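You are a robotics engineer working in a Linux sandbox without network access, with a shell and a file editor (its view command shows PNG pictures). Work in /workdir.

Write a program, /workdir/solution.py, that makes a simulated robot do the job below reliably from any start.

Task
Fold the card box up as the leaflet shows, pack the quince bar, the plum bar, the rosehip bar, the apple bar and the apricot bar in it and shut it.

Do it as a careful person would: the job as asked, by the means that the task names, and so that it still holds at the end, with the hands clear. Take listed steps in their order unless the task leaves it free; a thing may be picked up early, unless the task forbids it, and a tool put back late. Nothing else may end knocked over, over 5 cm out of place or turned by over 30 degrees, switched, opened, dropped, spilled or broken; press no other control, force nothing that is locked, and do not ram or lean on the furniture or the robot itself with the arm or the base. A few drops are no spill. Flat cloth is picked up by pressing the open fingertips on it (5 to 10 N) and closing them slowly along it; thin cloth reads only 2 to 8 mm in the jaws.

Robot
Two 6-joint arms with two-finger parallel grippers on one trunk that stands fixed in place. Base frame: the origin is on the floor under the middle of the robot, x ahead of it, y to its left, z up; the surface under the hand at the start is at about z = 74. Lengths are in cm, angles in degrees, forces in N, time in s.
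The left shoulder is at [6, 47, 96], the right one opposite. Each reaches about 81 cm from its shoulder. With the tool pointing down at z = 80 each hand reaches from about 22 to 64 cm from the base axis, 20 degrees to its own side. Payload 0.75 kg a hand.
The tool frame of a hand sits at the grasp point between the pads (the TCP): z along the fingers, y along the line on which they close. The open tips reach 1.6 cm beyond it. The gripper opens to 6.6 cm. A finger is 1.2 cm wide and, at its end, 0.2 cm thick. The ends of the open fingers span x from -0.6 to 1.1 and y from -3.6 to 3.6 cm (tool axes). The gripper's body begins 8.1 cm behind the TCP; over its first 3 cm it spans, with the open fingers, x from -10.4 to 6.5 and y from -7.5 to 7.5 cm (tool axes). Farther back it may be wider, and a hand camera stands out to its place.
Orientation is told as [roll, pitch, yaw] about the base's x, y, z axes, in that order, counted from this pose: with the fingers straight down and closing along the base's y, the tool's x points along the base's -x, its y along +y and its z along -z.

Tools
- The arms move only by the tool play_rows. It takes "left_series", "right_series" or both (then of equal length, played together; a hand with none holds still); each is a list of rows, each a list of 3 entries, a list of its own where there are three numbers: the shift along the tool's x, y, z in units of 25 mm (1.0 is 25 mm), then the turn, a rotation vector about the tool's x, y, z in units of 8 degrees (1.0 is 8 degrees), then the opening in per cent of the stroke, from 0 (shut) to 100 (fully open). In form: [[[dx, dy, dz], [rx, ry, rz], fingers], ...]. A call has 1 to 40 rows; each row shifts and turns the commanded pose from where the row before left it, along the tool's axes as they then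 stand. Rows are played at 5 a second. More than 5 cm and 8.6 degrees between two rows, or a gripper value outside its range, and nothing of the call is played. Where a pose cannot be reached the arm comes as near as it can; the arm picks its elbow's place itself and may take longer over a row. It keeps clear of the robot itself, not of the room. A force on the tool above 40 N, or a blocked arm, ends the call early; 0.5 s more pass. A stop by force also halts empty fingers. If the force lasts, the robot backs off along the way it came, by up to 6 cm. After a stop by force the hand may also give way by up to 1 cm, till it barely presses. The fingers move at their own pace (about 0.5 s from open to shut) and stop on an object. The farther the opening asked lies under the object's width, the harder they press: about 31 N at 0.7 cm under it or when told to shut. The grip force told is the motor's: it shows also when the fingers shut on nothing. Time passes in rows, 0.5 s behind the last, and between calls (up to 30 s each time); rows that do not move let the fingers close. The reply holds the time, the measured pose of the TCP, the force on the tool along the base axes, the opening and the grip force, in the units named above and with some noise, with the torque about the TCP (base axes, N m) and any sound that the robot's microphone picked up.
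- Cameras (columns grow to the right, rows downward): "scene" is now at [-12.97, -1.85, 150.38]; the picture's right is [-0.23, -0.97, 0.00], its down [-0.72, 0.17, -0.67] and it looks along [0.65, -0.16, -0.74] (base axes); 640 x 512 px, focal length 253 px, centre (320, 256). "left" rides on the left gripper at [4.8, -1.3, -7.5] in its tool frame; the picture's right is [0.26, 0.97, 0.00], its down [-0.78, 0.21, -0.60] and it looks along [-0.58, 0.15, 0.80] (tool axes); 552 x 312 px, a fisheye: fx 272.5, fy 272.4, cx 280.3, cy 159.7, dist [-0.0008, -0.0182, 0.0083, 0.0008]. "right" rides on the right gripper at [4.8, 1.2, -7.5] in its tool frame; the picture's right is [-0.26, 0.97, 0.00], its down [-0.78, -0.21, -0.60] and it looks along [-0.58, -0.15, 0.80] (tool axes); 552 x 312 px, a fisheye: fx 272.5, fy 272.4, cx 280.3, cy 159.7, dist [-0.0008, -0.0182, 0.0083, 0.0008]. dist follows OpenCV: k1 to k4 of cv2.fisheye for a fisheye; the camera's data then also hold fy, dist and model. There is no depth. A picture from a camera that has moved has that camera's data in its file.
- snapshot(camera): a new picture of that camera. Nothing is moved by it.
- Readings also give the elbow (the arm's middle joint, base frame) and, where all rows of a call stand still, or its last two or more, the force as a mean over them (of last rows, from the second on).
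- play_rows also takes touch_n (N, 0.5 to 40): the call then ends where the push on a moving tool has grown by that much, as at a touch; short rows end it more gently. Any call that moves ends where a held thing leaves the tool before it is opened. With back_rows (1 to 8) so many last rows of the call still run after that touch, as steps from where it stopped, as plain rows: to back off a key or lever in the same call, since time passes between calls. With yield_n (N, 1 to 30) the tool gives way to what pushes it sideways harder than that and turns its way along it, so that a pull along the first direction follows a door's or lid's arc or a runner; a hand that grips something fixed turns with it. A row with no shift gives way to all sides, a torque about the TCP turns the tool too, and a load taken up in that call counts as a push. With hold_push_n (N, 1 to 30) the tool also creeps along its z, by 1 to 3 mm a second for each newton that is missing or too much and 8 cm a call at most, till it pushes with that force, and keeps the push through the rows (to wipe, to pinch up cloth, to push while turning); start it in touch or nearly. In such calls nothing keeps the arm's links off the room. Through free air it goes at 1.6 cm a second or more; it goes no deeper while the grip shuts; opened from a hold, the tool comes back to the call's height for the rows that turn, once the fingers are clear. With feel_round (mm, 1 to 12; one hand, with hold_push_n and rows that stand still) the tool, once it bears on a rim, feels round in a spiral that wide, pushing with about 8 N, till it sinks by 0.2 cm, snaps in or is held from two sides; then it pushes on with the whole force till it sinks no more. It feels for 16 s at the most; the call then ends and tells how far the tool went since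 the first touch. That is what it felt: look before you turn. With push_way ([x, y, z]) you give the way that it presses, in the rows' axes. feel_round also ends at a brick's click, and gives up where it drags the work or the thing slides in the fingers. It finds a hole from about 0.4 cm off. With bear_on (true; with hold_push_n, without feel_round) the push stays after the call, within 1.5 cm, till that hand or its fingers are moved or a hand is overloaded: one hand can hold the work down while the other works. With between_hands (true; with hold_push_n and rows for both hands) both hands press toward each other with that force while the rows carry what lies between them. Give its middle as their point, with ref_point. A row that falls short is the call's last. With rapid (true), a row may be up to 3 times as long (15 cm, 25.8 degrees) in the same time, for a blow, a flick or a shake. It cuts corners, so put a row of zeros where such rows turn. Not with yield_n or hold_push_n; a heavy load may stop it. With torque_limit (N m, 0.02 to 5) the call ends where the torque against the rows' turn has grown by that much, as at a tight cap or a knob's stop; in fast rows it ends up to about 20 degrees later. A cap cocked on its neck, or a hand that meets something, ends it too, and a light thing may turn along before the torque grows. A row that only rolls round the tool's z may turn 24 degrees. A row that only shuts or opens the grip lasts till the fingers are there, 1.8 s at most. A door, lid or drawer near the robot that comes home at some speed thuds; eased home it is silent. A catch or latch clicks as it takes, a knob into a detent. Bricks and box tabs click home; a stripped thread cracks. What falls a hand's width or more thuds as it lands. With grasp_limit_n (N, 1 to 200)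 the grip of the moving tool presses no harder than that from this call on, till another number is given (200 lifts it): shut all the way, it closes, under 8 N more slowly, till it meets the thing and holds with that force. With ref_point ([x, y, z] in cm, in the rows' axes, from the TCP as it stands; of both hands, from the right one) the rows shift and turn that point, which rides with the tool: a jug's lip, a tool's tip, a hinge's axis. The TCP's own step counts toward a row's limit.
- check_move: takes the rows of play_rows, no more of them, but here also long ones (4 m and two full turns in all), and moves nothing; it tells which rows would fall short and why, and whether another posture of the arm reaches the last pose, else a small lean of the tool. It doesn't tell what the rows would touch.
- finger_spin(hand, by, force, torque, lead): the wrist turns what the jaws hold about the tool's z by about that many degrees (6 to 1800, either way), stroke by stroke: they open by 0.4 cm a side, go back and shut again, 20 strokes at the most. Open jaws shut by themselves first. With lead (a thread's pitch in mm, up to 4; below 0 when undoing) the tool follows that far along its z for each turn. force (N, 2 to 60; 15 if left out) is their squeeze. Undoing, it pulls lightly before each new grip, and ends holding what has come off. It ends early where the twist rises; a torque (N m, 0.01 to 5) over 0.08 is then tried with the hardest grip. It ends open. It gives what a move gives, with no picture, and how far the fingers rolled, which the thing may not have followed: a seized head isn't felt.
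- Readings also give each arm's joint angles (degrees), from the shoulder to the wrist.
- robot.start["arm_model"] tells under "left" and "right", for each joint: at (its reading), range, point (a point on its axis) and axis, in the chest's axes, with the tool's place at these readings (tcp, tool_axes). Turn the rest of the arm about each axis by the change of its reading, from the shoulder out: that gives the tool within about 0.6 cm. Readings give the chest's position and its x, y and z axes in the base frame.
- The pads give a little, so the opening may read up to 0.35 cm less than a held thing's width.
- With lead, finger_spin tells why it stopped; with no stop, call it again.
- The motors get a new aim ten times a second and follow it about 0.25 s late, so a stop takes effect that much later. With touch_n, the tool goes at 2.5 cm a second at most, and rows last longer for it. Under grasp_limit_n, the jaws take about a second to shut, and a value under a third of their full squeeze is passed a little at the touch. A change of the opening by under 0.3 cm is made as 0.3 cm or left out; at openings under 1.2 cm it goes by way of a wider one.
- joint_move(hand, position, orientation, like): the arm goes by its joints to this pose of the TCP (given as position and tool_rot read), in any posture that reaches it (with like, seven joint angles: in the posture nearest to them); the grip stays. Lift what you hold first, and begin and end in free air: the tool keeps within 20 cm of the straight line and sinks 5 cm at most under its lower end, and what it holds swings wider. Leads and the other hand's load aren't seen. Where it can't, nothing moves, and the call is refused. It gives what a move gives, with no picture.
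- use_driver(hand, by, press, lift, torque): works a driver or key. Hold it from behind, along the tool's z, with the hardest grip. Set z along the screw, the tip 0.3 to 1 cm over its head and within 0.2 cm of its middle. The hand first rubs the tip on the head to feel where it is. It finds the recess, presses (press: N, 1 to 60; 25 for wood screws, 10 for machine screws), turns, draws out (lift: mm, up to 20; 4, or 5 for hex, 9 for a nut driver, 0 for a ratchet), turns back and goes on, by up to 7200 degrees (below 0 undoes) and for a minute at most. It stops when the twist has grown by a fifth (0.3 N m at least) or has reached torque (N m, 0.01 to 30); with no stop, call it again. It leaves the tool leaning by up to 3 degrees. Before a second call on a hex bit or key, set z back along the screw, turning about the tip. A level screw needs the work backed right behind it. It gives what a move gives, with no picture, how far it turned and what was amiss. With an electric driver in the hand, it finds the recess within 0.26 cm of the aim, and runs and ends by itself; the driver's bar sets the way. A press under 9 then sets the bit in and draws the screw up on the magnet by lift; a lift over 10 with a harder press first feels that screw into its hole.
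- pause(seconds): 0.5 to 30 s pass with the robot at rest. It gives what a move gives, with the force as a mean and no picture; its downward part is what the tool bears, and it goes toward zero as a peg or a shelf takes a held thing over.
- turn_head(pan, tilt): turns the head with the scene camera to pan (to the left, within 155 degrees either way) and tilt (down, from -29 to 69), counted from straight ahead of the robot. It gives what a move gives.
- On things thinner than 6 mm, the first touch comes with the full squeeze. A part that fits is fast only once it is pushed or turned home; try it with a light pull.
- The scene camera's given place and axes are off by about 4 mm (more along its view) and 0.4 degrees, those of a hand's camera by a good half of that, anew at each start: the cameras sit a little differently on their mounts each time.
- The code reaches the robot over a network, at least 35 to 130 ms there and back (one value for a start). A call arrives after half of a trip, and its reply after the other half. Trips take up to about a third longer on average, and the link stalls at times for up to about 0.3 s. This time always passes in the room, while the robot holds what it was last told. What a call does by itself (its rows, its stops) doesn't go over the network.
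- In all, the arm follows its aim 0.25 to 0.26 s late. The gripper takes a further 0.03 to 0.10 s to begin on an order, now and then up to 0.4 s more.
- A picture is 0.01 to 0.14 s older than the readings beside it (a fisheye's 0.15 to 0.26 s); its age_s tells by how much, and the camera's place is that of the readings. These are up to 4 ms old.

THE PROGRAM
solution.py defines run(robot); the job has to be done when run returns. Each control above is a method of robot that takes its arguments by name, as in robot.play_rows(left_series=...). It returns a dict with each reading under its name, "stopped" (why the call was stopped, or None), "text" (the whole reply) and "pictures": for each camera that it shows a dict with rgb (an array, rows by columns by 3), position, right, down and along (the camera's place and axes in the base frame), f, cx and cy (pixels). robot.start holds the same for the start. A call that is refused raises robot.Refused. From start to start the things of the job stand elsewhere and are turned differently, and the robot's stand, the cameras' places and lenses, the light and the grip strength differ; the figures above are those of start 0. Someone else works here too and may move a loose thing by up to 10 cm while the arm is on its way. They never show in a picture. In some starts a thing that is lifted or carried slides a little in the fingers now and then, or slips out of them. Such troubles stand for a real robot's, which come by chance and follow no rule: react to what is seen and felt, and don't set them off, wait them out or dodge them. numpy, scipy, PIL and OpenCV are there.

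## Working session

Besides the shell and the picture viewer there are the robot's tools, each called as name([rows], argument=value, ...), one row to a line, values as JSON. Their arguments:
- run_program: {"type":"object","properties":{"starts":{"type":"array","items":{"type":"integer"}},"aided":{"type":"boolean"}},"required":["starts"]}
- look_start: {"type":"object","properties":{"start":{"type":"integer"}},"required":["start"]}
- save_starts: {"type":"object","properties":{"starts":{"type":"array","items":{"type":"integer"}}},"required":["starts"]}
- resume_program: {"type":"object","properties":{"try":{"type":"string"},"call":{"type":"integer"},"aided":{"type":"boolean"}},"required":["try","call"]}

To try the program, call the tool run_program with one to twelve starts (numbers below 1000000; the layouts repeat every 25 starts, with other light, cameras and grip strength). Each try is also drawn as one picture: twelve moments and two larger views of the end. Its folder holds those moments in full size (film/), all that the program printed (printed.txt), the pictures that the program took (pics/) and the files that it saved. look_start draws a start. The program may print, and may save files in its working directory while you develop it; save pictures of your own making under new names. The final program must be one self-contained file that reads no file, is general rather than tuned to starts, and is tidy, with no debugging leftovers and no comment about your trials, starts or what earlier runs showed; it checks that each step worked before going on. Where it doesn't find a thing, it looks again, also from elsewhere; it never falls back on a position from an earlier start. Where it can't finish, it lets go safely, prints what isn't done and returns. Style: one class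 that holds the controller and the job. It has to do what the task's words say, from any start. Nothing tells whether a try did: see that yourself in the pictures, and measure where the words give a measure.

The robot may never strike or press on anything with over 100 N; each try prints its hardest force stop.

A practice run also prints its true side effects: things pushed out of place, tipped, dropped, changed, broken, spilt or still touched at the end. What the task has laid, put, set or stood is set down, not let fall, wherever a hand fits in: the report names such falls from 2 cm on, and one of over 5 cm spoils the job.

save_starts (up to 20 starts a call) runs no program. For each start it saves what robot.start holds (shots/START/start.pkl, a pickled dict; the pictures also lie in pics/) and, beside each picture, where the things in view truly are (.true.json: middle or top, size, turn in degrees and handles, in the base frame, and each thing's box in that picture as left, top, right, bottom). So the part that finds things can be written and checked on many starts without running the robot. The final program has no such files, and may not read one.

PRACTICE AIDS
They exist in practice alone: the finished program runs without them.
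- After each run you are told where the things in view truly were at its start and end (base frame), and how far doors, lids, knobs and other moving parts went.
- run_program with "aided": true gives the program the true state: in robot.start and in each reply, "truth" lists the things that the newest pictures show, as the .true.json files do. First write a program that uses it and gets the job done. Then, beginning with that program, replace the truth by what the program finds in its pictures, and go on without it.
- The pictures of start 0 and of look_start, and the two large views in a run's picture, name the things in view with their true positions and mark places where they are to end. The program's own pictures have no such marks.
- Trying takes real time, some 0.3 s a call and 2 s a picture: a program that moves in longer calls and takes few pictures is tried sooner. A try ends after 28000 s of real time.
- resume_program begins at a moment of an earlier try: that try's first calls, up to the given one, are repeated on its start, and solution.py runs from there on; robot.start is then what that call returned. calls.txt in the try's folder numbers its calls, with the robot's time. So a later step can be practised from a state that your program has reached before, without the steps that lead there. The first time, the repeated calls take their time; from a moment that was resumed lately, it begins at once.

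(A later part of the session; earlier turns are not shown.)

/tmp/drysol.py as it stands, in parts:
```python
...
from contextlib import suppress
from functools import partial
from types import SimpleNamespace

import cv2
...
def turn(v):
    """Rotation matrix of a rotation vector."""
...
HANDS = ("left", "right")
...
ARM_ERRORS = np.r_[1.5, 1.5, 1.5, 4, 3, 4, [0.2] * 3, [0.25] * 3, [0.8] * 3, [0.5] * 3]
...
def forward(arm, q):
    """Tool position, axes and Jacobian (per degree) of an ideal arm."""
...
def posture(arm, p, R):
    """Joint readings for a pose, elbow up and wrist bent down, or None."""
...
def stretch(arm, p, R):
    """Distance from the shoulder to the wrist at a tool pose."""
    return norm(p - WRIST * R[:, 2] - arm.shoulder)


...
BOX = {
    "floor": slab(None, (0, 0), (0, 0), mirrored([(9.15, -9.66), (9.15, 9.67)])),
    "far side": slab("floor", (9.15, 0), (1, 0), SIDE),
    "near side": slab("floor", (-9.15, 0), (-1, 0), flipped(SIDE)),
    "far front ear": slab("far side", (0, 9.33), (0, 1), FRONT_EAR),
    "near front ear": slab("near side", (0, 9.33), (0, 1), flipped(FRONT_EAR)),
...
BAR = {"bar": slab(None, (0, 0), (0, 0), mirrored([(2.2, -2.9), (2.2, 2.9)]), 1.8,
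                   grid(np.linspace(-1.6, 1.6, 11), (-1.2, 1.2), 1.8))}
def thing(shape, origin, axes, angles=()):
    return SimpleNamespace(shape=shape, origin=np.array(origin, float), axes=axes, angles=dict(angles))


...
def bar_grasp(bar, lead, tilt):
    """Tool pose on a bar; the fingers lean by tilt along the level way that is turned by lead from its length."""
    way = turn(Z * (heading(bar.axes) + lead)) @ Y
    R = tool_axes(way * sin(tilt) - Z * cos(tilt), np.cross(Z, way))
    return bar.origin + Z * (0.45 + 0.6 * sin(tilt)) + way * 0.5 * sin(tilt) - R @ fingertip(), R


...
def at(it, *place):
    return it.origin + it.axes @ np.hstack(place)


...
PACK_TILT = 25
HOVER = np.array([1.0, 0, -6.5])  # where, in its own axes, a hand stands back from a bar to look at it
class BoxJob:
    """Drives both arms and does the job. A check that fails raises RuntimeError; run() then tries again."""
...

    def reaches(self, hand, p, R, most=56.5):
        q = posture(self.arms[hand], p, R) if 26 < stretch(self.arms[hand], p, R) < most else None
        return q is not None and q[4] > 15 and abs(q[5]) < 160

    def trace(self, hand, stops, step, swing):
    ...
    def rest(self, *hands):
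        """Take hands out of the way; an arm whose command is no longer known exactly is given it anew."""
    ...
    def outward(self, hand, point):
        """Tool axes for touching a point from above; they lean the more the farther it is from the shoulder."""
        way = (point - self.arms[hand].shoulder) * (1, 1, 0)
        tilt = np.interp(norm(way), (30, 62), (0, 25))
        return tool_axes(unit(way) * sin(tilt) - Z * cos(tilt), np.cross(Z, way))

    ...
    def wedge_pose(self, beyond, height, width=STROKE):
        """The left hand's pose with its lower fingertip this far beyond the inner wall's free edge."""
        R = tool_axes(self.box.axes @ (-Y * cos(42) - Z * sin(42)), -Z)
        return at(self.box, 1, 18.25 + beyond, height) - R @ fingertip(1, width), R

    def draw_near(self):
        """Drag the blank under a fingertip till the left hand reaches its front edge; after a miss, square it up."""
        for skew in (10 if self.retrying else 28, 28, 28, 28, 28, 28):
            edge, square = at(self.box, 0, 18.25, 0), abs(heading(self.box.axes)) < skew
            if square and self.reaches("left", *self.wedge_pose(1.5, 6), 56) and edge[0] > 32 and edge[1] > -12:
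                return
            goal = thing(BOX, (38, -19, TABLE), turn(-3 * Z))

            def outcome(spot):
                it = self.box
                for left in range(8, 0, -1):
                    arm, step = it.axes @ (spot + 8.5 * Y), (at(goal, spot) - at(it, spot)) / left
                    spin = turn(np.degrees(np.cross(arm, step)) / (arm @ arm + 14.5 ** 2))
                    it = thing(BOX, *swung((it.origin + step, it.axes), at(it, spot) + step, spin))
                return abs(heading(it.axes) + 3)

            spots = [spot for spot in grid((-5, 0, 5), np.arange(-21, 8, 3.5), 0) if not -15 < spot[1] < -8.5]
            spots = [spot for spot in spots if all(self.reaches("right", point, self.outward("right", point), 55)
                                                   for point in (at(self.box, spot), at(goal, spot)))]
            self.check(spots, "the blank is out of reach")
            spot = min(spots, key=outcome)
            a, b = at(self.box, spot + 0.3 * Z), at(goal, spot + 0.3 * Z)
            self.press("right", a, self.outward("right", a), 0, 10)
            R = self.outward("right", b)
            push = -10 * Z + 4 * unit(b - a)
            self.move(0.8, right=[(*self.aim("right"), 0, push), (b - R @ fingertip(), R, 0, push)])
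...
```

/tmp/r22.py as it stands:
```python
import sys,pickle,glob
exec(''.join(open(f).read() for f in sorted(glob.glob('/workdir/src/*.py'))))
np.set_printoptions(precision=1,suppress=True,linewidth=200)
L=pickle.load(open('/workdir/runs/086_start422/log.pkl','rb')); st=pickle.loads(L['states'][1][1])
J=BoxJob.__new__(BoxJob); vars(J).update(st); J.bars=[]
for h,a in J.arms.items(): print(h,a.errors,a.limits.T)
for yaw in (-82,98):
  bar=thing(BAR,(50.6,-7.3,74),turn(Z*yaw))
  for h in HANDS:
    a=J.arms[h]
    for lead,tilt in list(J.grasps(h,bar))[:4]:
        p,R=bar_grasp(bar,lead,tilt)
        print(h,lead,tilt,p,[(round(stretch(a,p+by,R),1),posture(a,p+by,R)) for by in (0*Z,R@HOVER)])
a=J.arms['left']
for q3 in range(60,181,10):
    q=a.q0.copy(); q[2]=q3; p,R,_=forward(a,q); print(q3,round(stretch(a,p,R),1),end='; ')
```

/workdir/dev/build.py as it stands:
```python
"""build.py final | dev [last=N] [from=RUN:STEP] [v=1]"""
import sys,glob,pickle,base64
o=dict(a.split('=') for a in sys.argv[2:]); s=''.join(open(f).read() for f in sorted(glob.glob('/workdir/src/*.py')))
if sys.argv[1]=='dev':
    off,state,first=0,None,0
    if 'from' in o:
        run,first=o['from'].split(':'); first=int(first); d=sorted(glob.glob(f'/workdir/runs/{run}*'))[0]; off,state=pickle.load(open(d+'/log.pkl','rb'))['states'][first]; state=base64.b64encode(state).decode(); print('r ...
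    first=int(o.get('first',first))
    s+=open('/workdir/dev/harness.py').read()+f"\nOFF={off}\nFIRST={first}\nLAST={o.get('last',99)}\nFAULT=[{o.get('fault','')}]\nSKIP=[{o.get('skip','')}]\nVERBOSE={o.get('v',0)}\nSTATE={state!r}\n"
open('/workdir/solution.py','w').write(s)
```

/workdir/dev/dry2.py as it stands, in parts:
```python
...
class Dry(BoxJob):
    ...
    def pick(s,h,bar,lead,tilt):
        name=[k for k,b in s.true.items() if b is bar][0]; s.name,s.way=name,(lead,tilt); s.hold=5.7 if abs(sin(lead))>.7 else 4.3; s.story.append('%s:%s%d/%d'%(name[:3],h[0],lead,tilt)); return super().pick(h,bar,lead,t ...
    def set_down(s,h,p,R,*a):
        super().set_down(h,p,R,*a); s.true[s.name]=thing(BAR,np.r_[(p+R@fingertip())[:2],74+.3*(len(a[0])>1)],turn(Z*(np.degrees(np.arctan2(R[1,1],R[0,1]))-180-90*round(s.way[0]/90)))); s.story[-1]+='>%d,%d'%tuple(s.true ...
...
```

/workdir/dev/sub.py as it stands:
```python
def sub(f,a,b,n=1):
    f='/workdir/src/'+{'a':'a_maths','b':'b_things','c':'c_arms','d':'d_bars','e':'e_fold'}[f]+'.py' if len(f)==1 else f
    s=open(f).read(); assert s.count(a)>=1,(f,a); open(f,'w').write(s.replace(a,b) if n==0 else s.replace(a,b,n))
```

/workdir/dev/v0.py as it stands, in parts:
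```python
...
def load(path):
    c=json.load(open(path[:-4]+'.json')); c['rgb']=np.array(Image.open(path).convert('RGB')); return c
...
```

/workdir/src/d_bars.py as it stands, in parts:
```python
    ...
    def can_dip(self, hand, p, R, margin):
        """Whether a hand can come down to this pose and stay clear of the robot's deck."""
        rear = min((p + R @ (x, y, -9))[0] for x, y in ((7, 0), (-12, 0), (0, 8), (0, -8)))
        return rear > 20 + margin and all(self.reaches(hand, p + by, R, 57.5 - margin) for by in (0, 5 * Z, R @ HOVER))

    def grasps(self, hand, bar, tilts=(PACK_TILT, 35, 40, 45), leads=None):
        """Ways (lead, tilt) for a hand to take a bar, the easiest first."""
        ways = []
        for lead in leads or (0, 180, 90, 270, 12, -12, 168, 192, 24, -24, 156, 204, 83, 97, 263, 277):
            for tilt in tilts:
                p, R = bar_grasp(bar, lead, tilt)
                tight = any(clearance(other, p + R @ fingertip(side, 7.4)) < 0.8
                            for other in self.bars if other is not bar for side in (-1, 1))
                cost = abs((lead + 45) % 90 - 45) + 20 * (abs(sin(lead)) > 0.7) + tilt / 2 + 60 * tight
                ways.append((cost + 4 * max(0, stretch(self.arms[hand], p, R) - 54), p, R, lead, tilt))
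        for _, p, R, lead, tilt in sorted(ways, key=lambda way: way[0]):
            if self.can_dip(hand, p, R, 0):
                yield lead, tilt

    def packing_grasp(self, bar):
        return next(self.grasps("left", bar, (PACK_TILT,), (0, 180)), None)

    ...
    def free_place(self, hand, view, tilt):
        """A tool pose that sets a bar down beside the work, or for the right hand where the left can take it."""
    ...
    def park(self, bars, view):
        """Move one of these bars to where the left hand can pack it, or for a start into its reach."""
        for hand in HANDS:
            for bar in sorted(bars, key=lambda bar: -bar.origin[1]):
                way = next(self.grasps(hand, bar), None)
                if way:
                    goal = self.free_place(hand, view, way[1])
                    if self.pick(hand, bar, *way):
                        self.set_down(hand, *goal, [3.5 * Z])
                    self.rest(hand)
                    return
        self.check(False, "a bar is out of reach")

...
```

```bash
cd /workdir; cat >> /tmp/r22.py <<'E'
print()
for q3 in range(0,61,5):
    q=a.q0.copy(); q[2]=q3; p,R,_=forward(a,q); print(q3,round(stretch(a,p,R),2),end='; ')
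print()
for dx in (0,.3,.6,.9):
  bar=thing(BAR,(50.6-dx*.6,-7.3+dx*.8,74),turn(Z*-82))
  for lead in (83,90,97,263,270,277):
    for tilt in (40,45):
        p,R=bar_grasp(bar,lead,tilt)
        if stretch(a,p,R)<59.5: print(dx,lead,tilt,p,[(round(stretch(a,p+by,R),1),posture(a,p+by,R)) for by in (0*Z,R@HOVER)])
E
python3 /tmp/r22.py | tail -22; tail -22 runs/086_start422/all.txt | cut -c1-160
```

```text
right 180 45 [50.  -7.4 76.2] [(48.5, array([ 49.9,  48.7,  86.1, -73.3,  29.1, 104.5])), (44.5, array([ 54.5,  38.5,  98. , -74.1,  31.9, 109.4]))]
60 55.2; 70 52.8; 80 50.0; 90 46.8; 100 43.3; 110 39.5; 120 35.3; 130 30.9; 140 26.2; 150 21.4; 160 16.3; 170 11.2; 180 6.0; 
0 60.29; 5 60.49; 10 60.57; 15 60.55; 20 60.4; 25 60.14; 30 59.77; 35 59.28; 40 58.68; 45 57.97; 50 57.15; 55 56.22; 60 55.18; 
0 270 40 [50.5 -6.8 76.2] [(59.4, None), (55.5, array([ 42.1,  58.3,  53.5,  35.2,  42.1, -62.7]))]
0 270 45 [50.5 -6.7 76.2] [(58.5, None), (54.2, array([ 40.9,  57. ,  59.7,  46.9,  37.6, -74.6]))]
0 277 40 [50.5 -6.8 76.2] [(58.5, None), (54.1, array([ 43.9,  55.1,  59.9,  33.1,  34.6, -55.5]))]
0 277 45 [50.4 -6.7 76.2] [(57.4, None), (52.7, array([ 43. ,  53.9,  66.1,  47.3,  29.3, -69.9]))]
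0.3 263 45 [50.4 -6.5 76.2] [(59.4, None), (55.7, array([ 39.1,  60.5,  52.4,  45.8,  46.1, -78.1]))]
0.3 270 40 [50.3 -6.5 76.2] [(59.1, None), (55.2, array([ 42. ,  57.5,  55. ,  35.8,  41.6, -63.4]))]
0.3 270 45 [50.3 -6.5 76.2] [(58.2, None), (53.9, array([ 40.8,  56.3,  61. ,  47.5,  37.2, -75.5]))]
0.3 277 40 [50.3 -6.6 76.2] [(58.2, None), (53.8, array([ 43.9,  54.5,  61.3,  33.7,  34.1, -56.2]))]
0.3 277 45 [50.3 -6.5 76.2] [(57.1, array([ 45.7,  68.8,  43.3,  36.7,  33.1, -56.1])), (52.4, array([ 42.9,  53.3,  67.3,  48.1,  29. , -71. ]))]
0.6 263 45 [50.2 -6.2 76.2] [(59.1, None), (55.4, array([ 39. ,  59.8,  53.9,  46.4,  45.6, -79. ]))]
0.6 270 40 [50.2 -6.3 76.2] [(58.8, None), (54.9, array([ 42. ,  56.8,  56.4,  36.3,  41. , -64.2]))]
0.6 270 45 [50.2 -6.2 76.2] [(57.9, None), (53.6, array([ 40.8,  55.7,  62.3,  48.2,  36.8, -76.4]))]
0.6 277 40 [50.1 -6.3 76.2] [(57.9, None), (53.5, array([ 43.8,  53.8,  62.6,  34.3,  33.6, -57. ]))]
0.6 277 45 [50.1 -6.2 76.2] [(56.9, array([ 45.7,  67.9,  45.3,  37.7,  32.4, -57.4])), (52.1, array([ 42.8,  52.7,  68.5,  49. ,  28.6, -72. ]))]
0.9 263 45 [50.  -6.  76.2] [(58.8, None), (55.1, array([ 38.9,  59.1,  55.4,  46.9,  45.2, -79.9]))]
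0.9 270 40 [50.  -6.1 76.2] [(58.5, None), (54.6, array([ 41.9,  56.1,  57.9,  36.9,  40.5, -65. ]))]
0.9 270 45 [50.  -6.  76.2] [(57.6, None), (53.3, array([ 40.7,  55.1,  63.5,  48.9,  36.4, -77.3]))]
0.9 277 40 [49.9 -6.1 76.2] [(57.6, None), (53.2, array([ 43.8,  53.2,  63.8,  34.9,  33.1, -57.8]))]
0.9 277 45 [49.9 -6.  76.2] [(56.6, array([ 45.6,  67. ,  47.1,  38.8,  31.7, -58.6])), (51.8, array([ 42.8,  52.2,  69.6,  49.9,  28.3, -73. ]))]
91 pick:909<park:959 snap left
92 pick:916<park:959  l e[ 0.1 -0.1  0.1] F[-9 12  4] w6.6/0 box [ 35.5 -32.3   0. ] [ 0  0 13] 
93 pick:918<park:959  l e[ 0.1 -0.4  0.1] F[-6  8  3] w4.2/5 box [ 35.5 -32.3   0. ] [ 0  0 13] 
94 set_down:927<park:960  l e[-0.1 -0.2 -0.5] F[-2  2 -7] w4.2/4 box [ 35.5 -32.3   0. ] [ 0  0 13] 
95 set_down:928<park:960  l e[ 0.3  0.3 -0. ] F[-15   6   2] w4.2/5 box [ 35.5 -32.3   0. ] [ 0  0 13] 
96 set_down:930<park:960  l e[0.2 0.2 0.1] F[-12   6   6] w4.3/4 box [ 35.5 -32.3   0. ] [ 0  0 13] 
97 set_down:932<park:960  l e[ 0.4  0.2 -0. ] F[-14   7   3] w5.0/0 box [ 35.5 -32.3   0. ] [ 0  0 13] 
98 set_down:933<park:960  l e[ 0.2  0.2 -0.1] F[-1  1 -5] w5.0/0 box [ 35.5 -32.3   0. ] [ 0  0 13] 
99 rest:733<park:961  l e[-0.  -0.   0.2] F[ 8 -4  2] w6.5/0 box [ 35.5 -32.3   0. ] [ 0  0 13] 
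100 see_bars:837<clear_work_area:967 snap scene
101 pick:907<park:959  l e[-0.   0.2 -0.1] F[-9  8  5] w6.5/0 box [ 35.5 -32.3   0. ] [ 0  0 13] 
102 pick:908<park:959  box [ 35.5 -32.3   0. ] [ 0  0 13] 
103 pick:909<park:959 snap left
104 pick:916<park:959  l e[ 0.2 -0.1  0.2] F[-13  12   6] w6.5/0 box [ 35.5 -32.3   0. ] [ 0  0 13] 
105 pick:918<park:959  l e[ 0.2 -0.2  0.3] F[-8  7  4] w5.7/4 box [ 35.5 -32.3   0. ] [ 0  0 13] 
106 set_down:927<park:960  l e[-0.1  0.  -0.8] F[ 16 -15  -9] w5.7/4 box [ 35.5 -32.3   0. ] [ 0  0 13] 
107 set_down:928<park:960  l e[ 0.1  0.4 -0.1] F[12 -2 -7] w5.7/4 box [ 35.5 -32.3   0. ] [ 0  0 13] 
108 set_down:930<park:960  l e[0.5 0.3 0.2] F[-8  2  7] w5.7/4 box [ 35.5 -32.3   0. ] [ 0  0 13] 
109 set_down:932<park:960  l e[0.5 0.3 0. ] F[-10   2   3] w6.4/0 box [ 35.5 -32.3   0. ] [ 0  0 13] 
110 set_down:933<park:960  l e[0.4 0.3 0.1] F[ 9 -1 -5] w6.4/0 box [ 35.5 -32.3   0. ] [ 0  0 13] 
111 rest:733<park:961  l e[-0.2 -0.1 -0. ] F[ 8 -3  2] w6.4/0 box [ 35.5 -32.3   0. ] [ 0  0 13] 
112 see_bars:837<clear_work_area:967 snap scene
```

```bash
cd /workdir; cat > /tmp/r23.py <<'E'
import sys,pickle,glob
exec(''.join(open(f).read() for f in sorted(glob.glob('/workdir/src/*.py'))))
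np.set_printoptions(precision=1,suppress=True,linewidth=200)
L=pickle.load(open('/workdir/runs/086_start422/log.pkl','rb')); st=pickle.loads(L['states'][1][1])
J=BoxJob.__new__(BoxJob); vars(J).update(st); J.bars=[]; a=J.arms['left']; rng=np.random.default_rng(0)
def info(o,yaw):
    J.box=thing(BOX,(*o,74),turn(Z*yaw)); out=[]
    for w in ((1.5,6),(0,.2),(-.7,.2),(-3.5,1.8),(-3.5,1.8,.3)):
        p,R=J.wedge_pose(*w); q=posture(a,p,R); out.append((stretch(a,p,R),np.nan if q is None else q[1]))
    return np.array(out)
for o,y in (((38,-19),-3),((47.4,-21.2),-12),((51.1,-21.3),-7),((39.9,-11.9),13)): print(o,y,info(o,y).T)
ok=bad=0; worst=[]
for k in range(1500):
    a.errors[:]=rng.normal(size=18)*ARM_ERRORS*.7
    o=rng.uniform((33,-33),(53,-10)); y=rng.uniform(-28,28); J.box=thing(BOX,(*o,74),turn(Z*y)); edge=at(J.box,0,18.25,0)
    if J.reaches('left',*J.wedge_pose(1.5,6),56) and edge[0]>32 and edge[1]>-12:
        r=info(o,y); ok+=1; bad+=np.isnan(r).any(); worst.append(r[:,1].max())
print(ok,bad,np.nanpercentile(worst,[50,90,99]))
E
python3 /tmp/r23.py
```

```text
(38, -19) -3 [[47.8 49.  49.5 51.2 50. ]
 [42.3 50.9 51.6 52.8 53.3]]
(47.4, -21.2) -12 [[61.1 61.9 62.2 63.3 62.5]
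 [ nan  nan  nan  nan  nan]]
(51.1, -21.3) -7 [[61.5 62.4 62.7 64.  63.1]
 [ nan  nan  nan  nan  nan]]
(39.9, -11.9) 13 [[37.8 39.4 40.  42.2 40.6]
 [28.5 38.7 39.3 39.7 41.1]]
667 22 [54.1 63.4 67.7]
```

```bash
cd /workdir; (LAST=3 NOISE=1 timeout 550 python3 dev/dry2.py $(seq 0 24) > /tmp/before.txt; ) ; python3 - <<'E'
exec(open('dev/sub.py').read())
sub('c','''    def reaches(self, hand, p, R, most=56.5):
        q = posture(self.arms[hand], p, R) if 26 < stretch(self.arms[hand], p, R) < most else None
        return q is not None and q[4] > 15 and abs(q[5]) < 160
''','''    def reaches(self, hand, p, R, margin=1.0):
        """Whether a hand can take this pose with so much reach to spare; the shoulder sinks 3.5 degrees a cm."""
        arm = self.arms[hand]
        q = posture(arm, p, R) if 26 < stretch(arm, p, R) < 57.5 - margin else None
        return q is not None and q[1] < arm.limits[1, 1] - 1 - 3.5 * margin and q[4] > 15 and abs(q[5]) < 160
''')
sub('d','self.reaches(hand, p + by, R, 57.5 - margin)','self.reaches(hand, p + by, R, margin)')
sub('d','def grasps(self, hand, bar, tilts=(PACK_TILT, 35, 40, 45), leads=None):','def grasps(self, hand, bar, margin, tilts=(PACK_TILT, 35, 40, 45), leads=None):')
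sub('d','if self.can_dip(hand, p, R, 0):','if self.can_dip(hand, p, R, margin):')
sub('d','self.grasps("left", bar, (PACK_TILT,), (0, 180))','self.grasps("left", bar, 0.5, (PACK_TILT,), (0, 180))')
sub('d','''        for hand in HANDS:
            for bar in sorted(bars, key=lambda bar: -bar.origin[1]):
                way = next(self.grasps(hand, bar), None)
                if way:
                    goal = self.free_place(hand, view, way[1])
                    if self.pick(hand, bar, *way):
                        self.set_down(hand, *goal, [3.5 * Z])
                    self.rest(hand)
                    return
''','''        bars = sorted(bars, key=lambda bar: -bar.origin[1])
        for margin, hand, bar in product((1.2 if self.retrying else 0.6, 0), HANDS, bars):
            way = next(self.grasps(hand, bar, margin), None)
            if way:
                goal = self.free_place(hand, view, way[1])
                if self.pick(hand, bar, *way):
                    self.set_down(hand, *goal, [3.5 * Z])
                self.rest(hand)
                return
''')
sub('a','from functools import partial\n','from functools import partial\nfrom itertools import product\n')
sub('e','''            if square and self.reaches("left", *self.wedge_pose(1.5, 6), 56) and edge[0] > 32 and edge[1] > -12:
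''','''            near = all(self.reaches("left", *self.wedge_pose(*stop)) for stop in ((1.5, 6), (-3.5, 1.8)))
            if square and near and edge[0] > 32 and edge[1] > -12:
''')
sub('e','self.outward("right", point), 55)','self.outward("right", point), 2)')
E
grep -n 'reaches(' src/*.py; LAST=3 NOISE=1 timeout 550 python3 dev/dry2.py $(seq 0 24) > /tmp/after.txt; diff /tmp/before.txt /tmp/after.txt | cut -c1-250
```

```text
src/c_arms.py:82:    def reaches(self, hand, p, R, margin=1.0):
src/c_arms.py:213:            if self.reaches(hand, p, R):
src/d_bars.py:6:        return rear > 20 + margin and all(self.reaches(hand, p + by, R, margin) for by in (0, 5 * Z, R @ HOVER))
src/e_fold.py:12:            near = all(self.reaches("left", *self.wedge_pose(*stop)) for stop in ((1.5, 6), (-3.5, 1.8)))
src/e_fold.py:26:            spots = [spot for spot in spots if all(self.reaches("right", point, self.outward("right", point), 2)
2c2
< 1 ok 75 521 qui:l0/25>39,17 app:l180/25>48,17 apr:l180/45>35,26 ros:l-12/25>44,26 drag[5. 0.]->0
---
> 1 ok 75 526 qui:l0/25>39,17 app:l180/25>48,17 apr:l180/45>35,26 ros:l270/25>44,26 drag[5. 0.]->0
6c6
< 5 ok 70 474 ros:l180/25>29,22 plu:l12/25>51,17 app:l0/25>37,28 apr:l0/45>51,26
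---
> 5 ok 75 514 ros:l180/25>29,22 plu:l12/25>51,17 app:l0/25>37,28 apr:l0/45>51,26 drag[ 0.  -3.5]->0
8c8
< 7 ok 70 485 plu:l0/25>29,20 qui:l0/25>50,17 ros:l180/25>36,27 apr:l180/25>47,26
---
> 7 ok 75 525 plu:l0/25>29,20 qui:l0/25>50,17 ros:l180/25>36,27 apr:l180/25>47,26 drag[ 5. -7.]->0
10c10
< 9 ok 93 679 app:l0/25>42,17 apr:l168/45>31,17 qui:l0/45>51,17 plu:l270/25>37,24 ros:r204/45>40,4 ros:l0/25>47,25 drag[5. 0.]->0
---
> 9 ok 93 677 app:l0/25>42,17 apr:l156/45>31,17 qui:l0/45>51,17 plu:l270/25>37,24 ros:r204/45>40,4 ros:l0/25>47,25 drag[5. 0.]->0
13c13
< 12 ok 70 514 app:l180/25>29,17 qui:l180/25>38,17 plu:l0/25>31,26 apr:l0/45>45,24
---
> 12 ok 75 559 app:l180/25>29,17 qui:l180/25>38,17 plu:l0/25>31,26 apr:l0/45>45,24 drag[-5.  7.]->0
18c18
< 17 ok 43 315 apr:l0/25>35,25
---
> 17 ok 48 356 apr:l0/25>35,25 drag[  0. -21.]->0
22,23c22,23
< 21 ok 70 512 ros:l180/45>30,17 app:l0/25>39,17 qui:l0/25>31,26 apr:l0/35>39,26
< 22 ok 84 605 qui:l90/25>34,19 app:l0/25>45,17 apr:l-12/25>54,17 ros:l0/25>42,25 plu:l277/45>51,25 drag[-5. -7.]->0
---
> 21 ok 75 559 ros:l180/45>30,17 app:l0/25>39,17 qui:l0/25>31,26 apr:l0/35>39,26 drag[5. 7.]->0
> 22 ok 93 656 qui:l270/25>34,19 app:l0/25>45,17 apr:l-12/25>54,17 ros:l0/25>42,25 plu:r0/25>40,4 plu:l180/25>51,25 drag[-5. -7.]->0
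26,61c26,48
<   WARN table left @place:1104/take_inner_wall:1071 (0.3, 2)
<   WARN limit left 2 @fold_side:1180/pinch_upright:1120 (4.3, 13)
<   WARN table left @fold_side:1180/pinch_upright:1120 (-0.2, 0)
<   WARN leaflet left @fold_side:1180/pinch_upright:1120 (-0.1, 0)
<   WARN leaflet left @fold_side:1180/pinch_upright:1127 (-0.1, 0)
<   WARN leaflet left @fold_side:1180/pinch_upright:1128 (-0.1, 0)
<   WARN leaflet left @fold_side:1180/pinch_upright:1129 (-0.1, 0)
<   WARN leaflet left @fold_side:1180/pinch_upright:1130 (-0.1, 0)
<   WARN leaflet left @fold_side:1180/pinch_upright:1133 (-0.1, 0)
<   WARN table right @fold:1196/fold_side:1185 (0.3, 20)
<   WARN table right @fold:1196/fold_side:1187 (0.3, 20)
<   WARN limit left 2 @park:959/pick:916 (3.9, 22)
<   WARN limit left 2 @park:959/pick:918 (3.9, 22)
<   WARN clipped left @park:961/rest:733 (0.0, 1)
<   WARN clipped left @park:960/set_down:928 (0.0, 2)
<   WARN clipped left @park:959/pick:907 (0.0, 2)
<   WARN clipped left @place:1104/take_inner_wall:1071 (0.0, 2)
<   WARN table left @fold_side:1180/pinch_upright:1133 (0.5, 2)
<   WARN limit left 2 @fold_side:1180/pinch_upright:1133 (6.1, 13)
<   WARN limit left 2 @place:1104/take_inner_wall:1070 (6.6, 7)
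<   WARN limit left 2 @place:1104/take_inner_wall:1071 (5.6, 7)
<   WARN limit left 2 @place:1104/take_inner_wall:1073 (3.6, 7)
<   WARN far left @place:1104/take_inner_wall:1073 (-0.3, 7)
<   WARN limit left 2 @place:1104/take_inner_wall:1074 (5.1, 7)
<   WARN limit left 2 @place:1104/take_inner_wall:1075 (5.4, 7)
<   WARN limit left 2 @fold_side:1157/place:1107 (6.6, 7)
<   WARN limit right 2 @park:959/pick:916 (4.3, 9)
<   WARN limit right 2 @park:959/pick:918 (4.3, 9)
<   WARN limit right 2 @park:960/set_down:927 (7.9, 9)
<   WARN clipped left @place:1104/take_inner_wall:1062 (0.0, 13)
<   WARN deck left @park:959/pick:916 (1.3, 22)
<   WARN deck left @park:959/pick:918 (1.3, 22)
<   WARN deck left @park:960/set_down:927 (1.3, 22)
<   WARN far left @park:959/pick:916 (-0.0, 22)
<   WARN far left @park:959/pick:918 (-0.0, 22)
<   WARN limit left 2 @park:960/set_down:927 (7.5, 22)
---
>   WARN table left @place:1108/take_inner_wall:1075 (0.3, 2)
>   WARN limit left 2 @fold_side:1184/pinch_upright:1124 (4.3, 13)
>   WARN table left @fold_side:1184/pinch_upright:1124 (-0.2, 0)
>   WARN leaflet left @fold_side:1184/pinch_upright:1124 (-0.1, 0)
>   WARN leaflet left @fold_side:1184/pinch_upright:1131 (-0.1, 0)
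>   WARN leaflet left @fold_side:1184/pinch_upright:1132 (-0.1, 0)
>   WARN leaflet left @fold_side:1184/pinch_upright:1133 (-0.1, 0)
>   WARN leaflet left @fold_side:1184/pinch_upright:1134 (-0.1, 0)
>   WARN leaflet left @fold_side:1184/pinch_upright:1137 (-0.1, 0)
>   WARN table right @fold:1200/fold_side:1189 (0.3, 20)
>   WARN table right @fold:1200/fold_side:1191 (0.3, 20)
>   WARN limit left 2 @park:962/pick:919 (4.7, 8)
>   WARN limit left 2 @park:962/pick:921 (4.7, 8)
>   WARN clipped left @park:964/rest:736 (0.0, 1)
>   WARN clipped left @park:963/set_down:931 (0.0, 2)
>   WARN clipped left @park:962/pick:910 (0.0, 2)
>   WARN clipped left @place:1108/take_inner_wall:1075 (0.0, 2)
>   WARN table left @fold_side:1184/pinch_upright:1137 (0.5, 2)
>   WARN limit left 2 @fold_side:1184/pinch_upright:1137 (6.1, 13)
>   WARN limit right 2 @park:962/pick:919 (4.3, 9)
>   WARN limit right 2 @park:962/pick:921 (4.3, 9)
>   WARN limit right 2 @park:963/set_down:930 (7.9, 9)
>   WARN clipped left @place:1108/take_inner_wall:1066 (0.0, 13)
```

```bash
cd /workdir; (timeout 560 python3 dev/dry3.py 11 $(seq 0 24) 9 22 13 9 22 13 9 22 13 18 15 $(seq 0 24) > /tmp/d1.txt &  timeout 560 python3 dev/dry3.py 12 $(seq 0 24) 9 22 13 9 22 13 9 22 13 18 15 $(seq 0 24) > /tmp/d2.txt; wait); grep -c ' ok ' /tmp/d1.txt /tmp/d2.txt; grep FAIL /tmp/d1.txt /tmp/d2.txt; cat /tmp/d1.txt /tmp/d2.txt | awk '{n=gsub(/>/,">"); print n}' | sort -n | uniq -c
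```

```text
/tmp/d1.txt:61
/tmp/d2.txt:61
      7 7
     16 8
     43 9
     31 10
     20 11
      5 12
```

```bash
cd /workdir; python3 dev/build.py final; awk 'length>120{print FILENAME": "FNR}' solution.py; cp solution.py /tmp/solution_087.py; wc -l solution.py
```

```text
1505 solution.py
```

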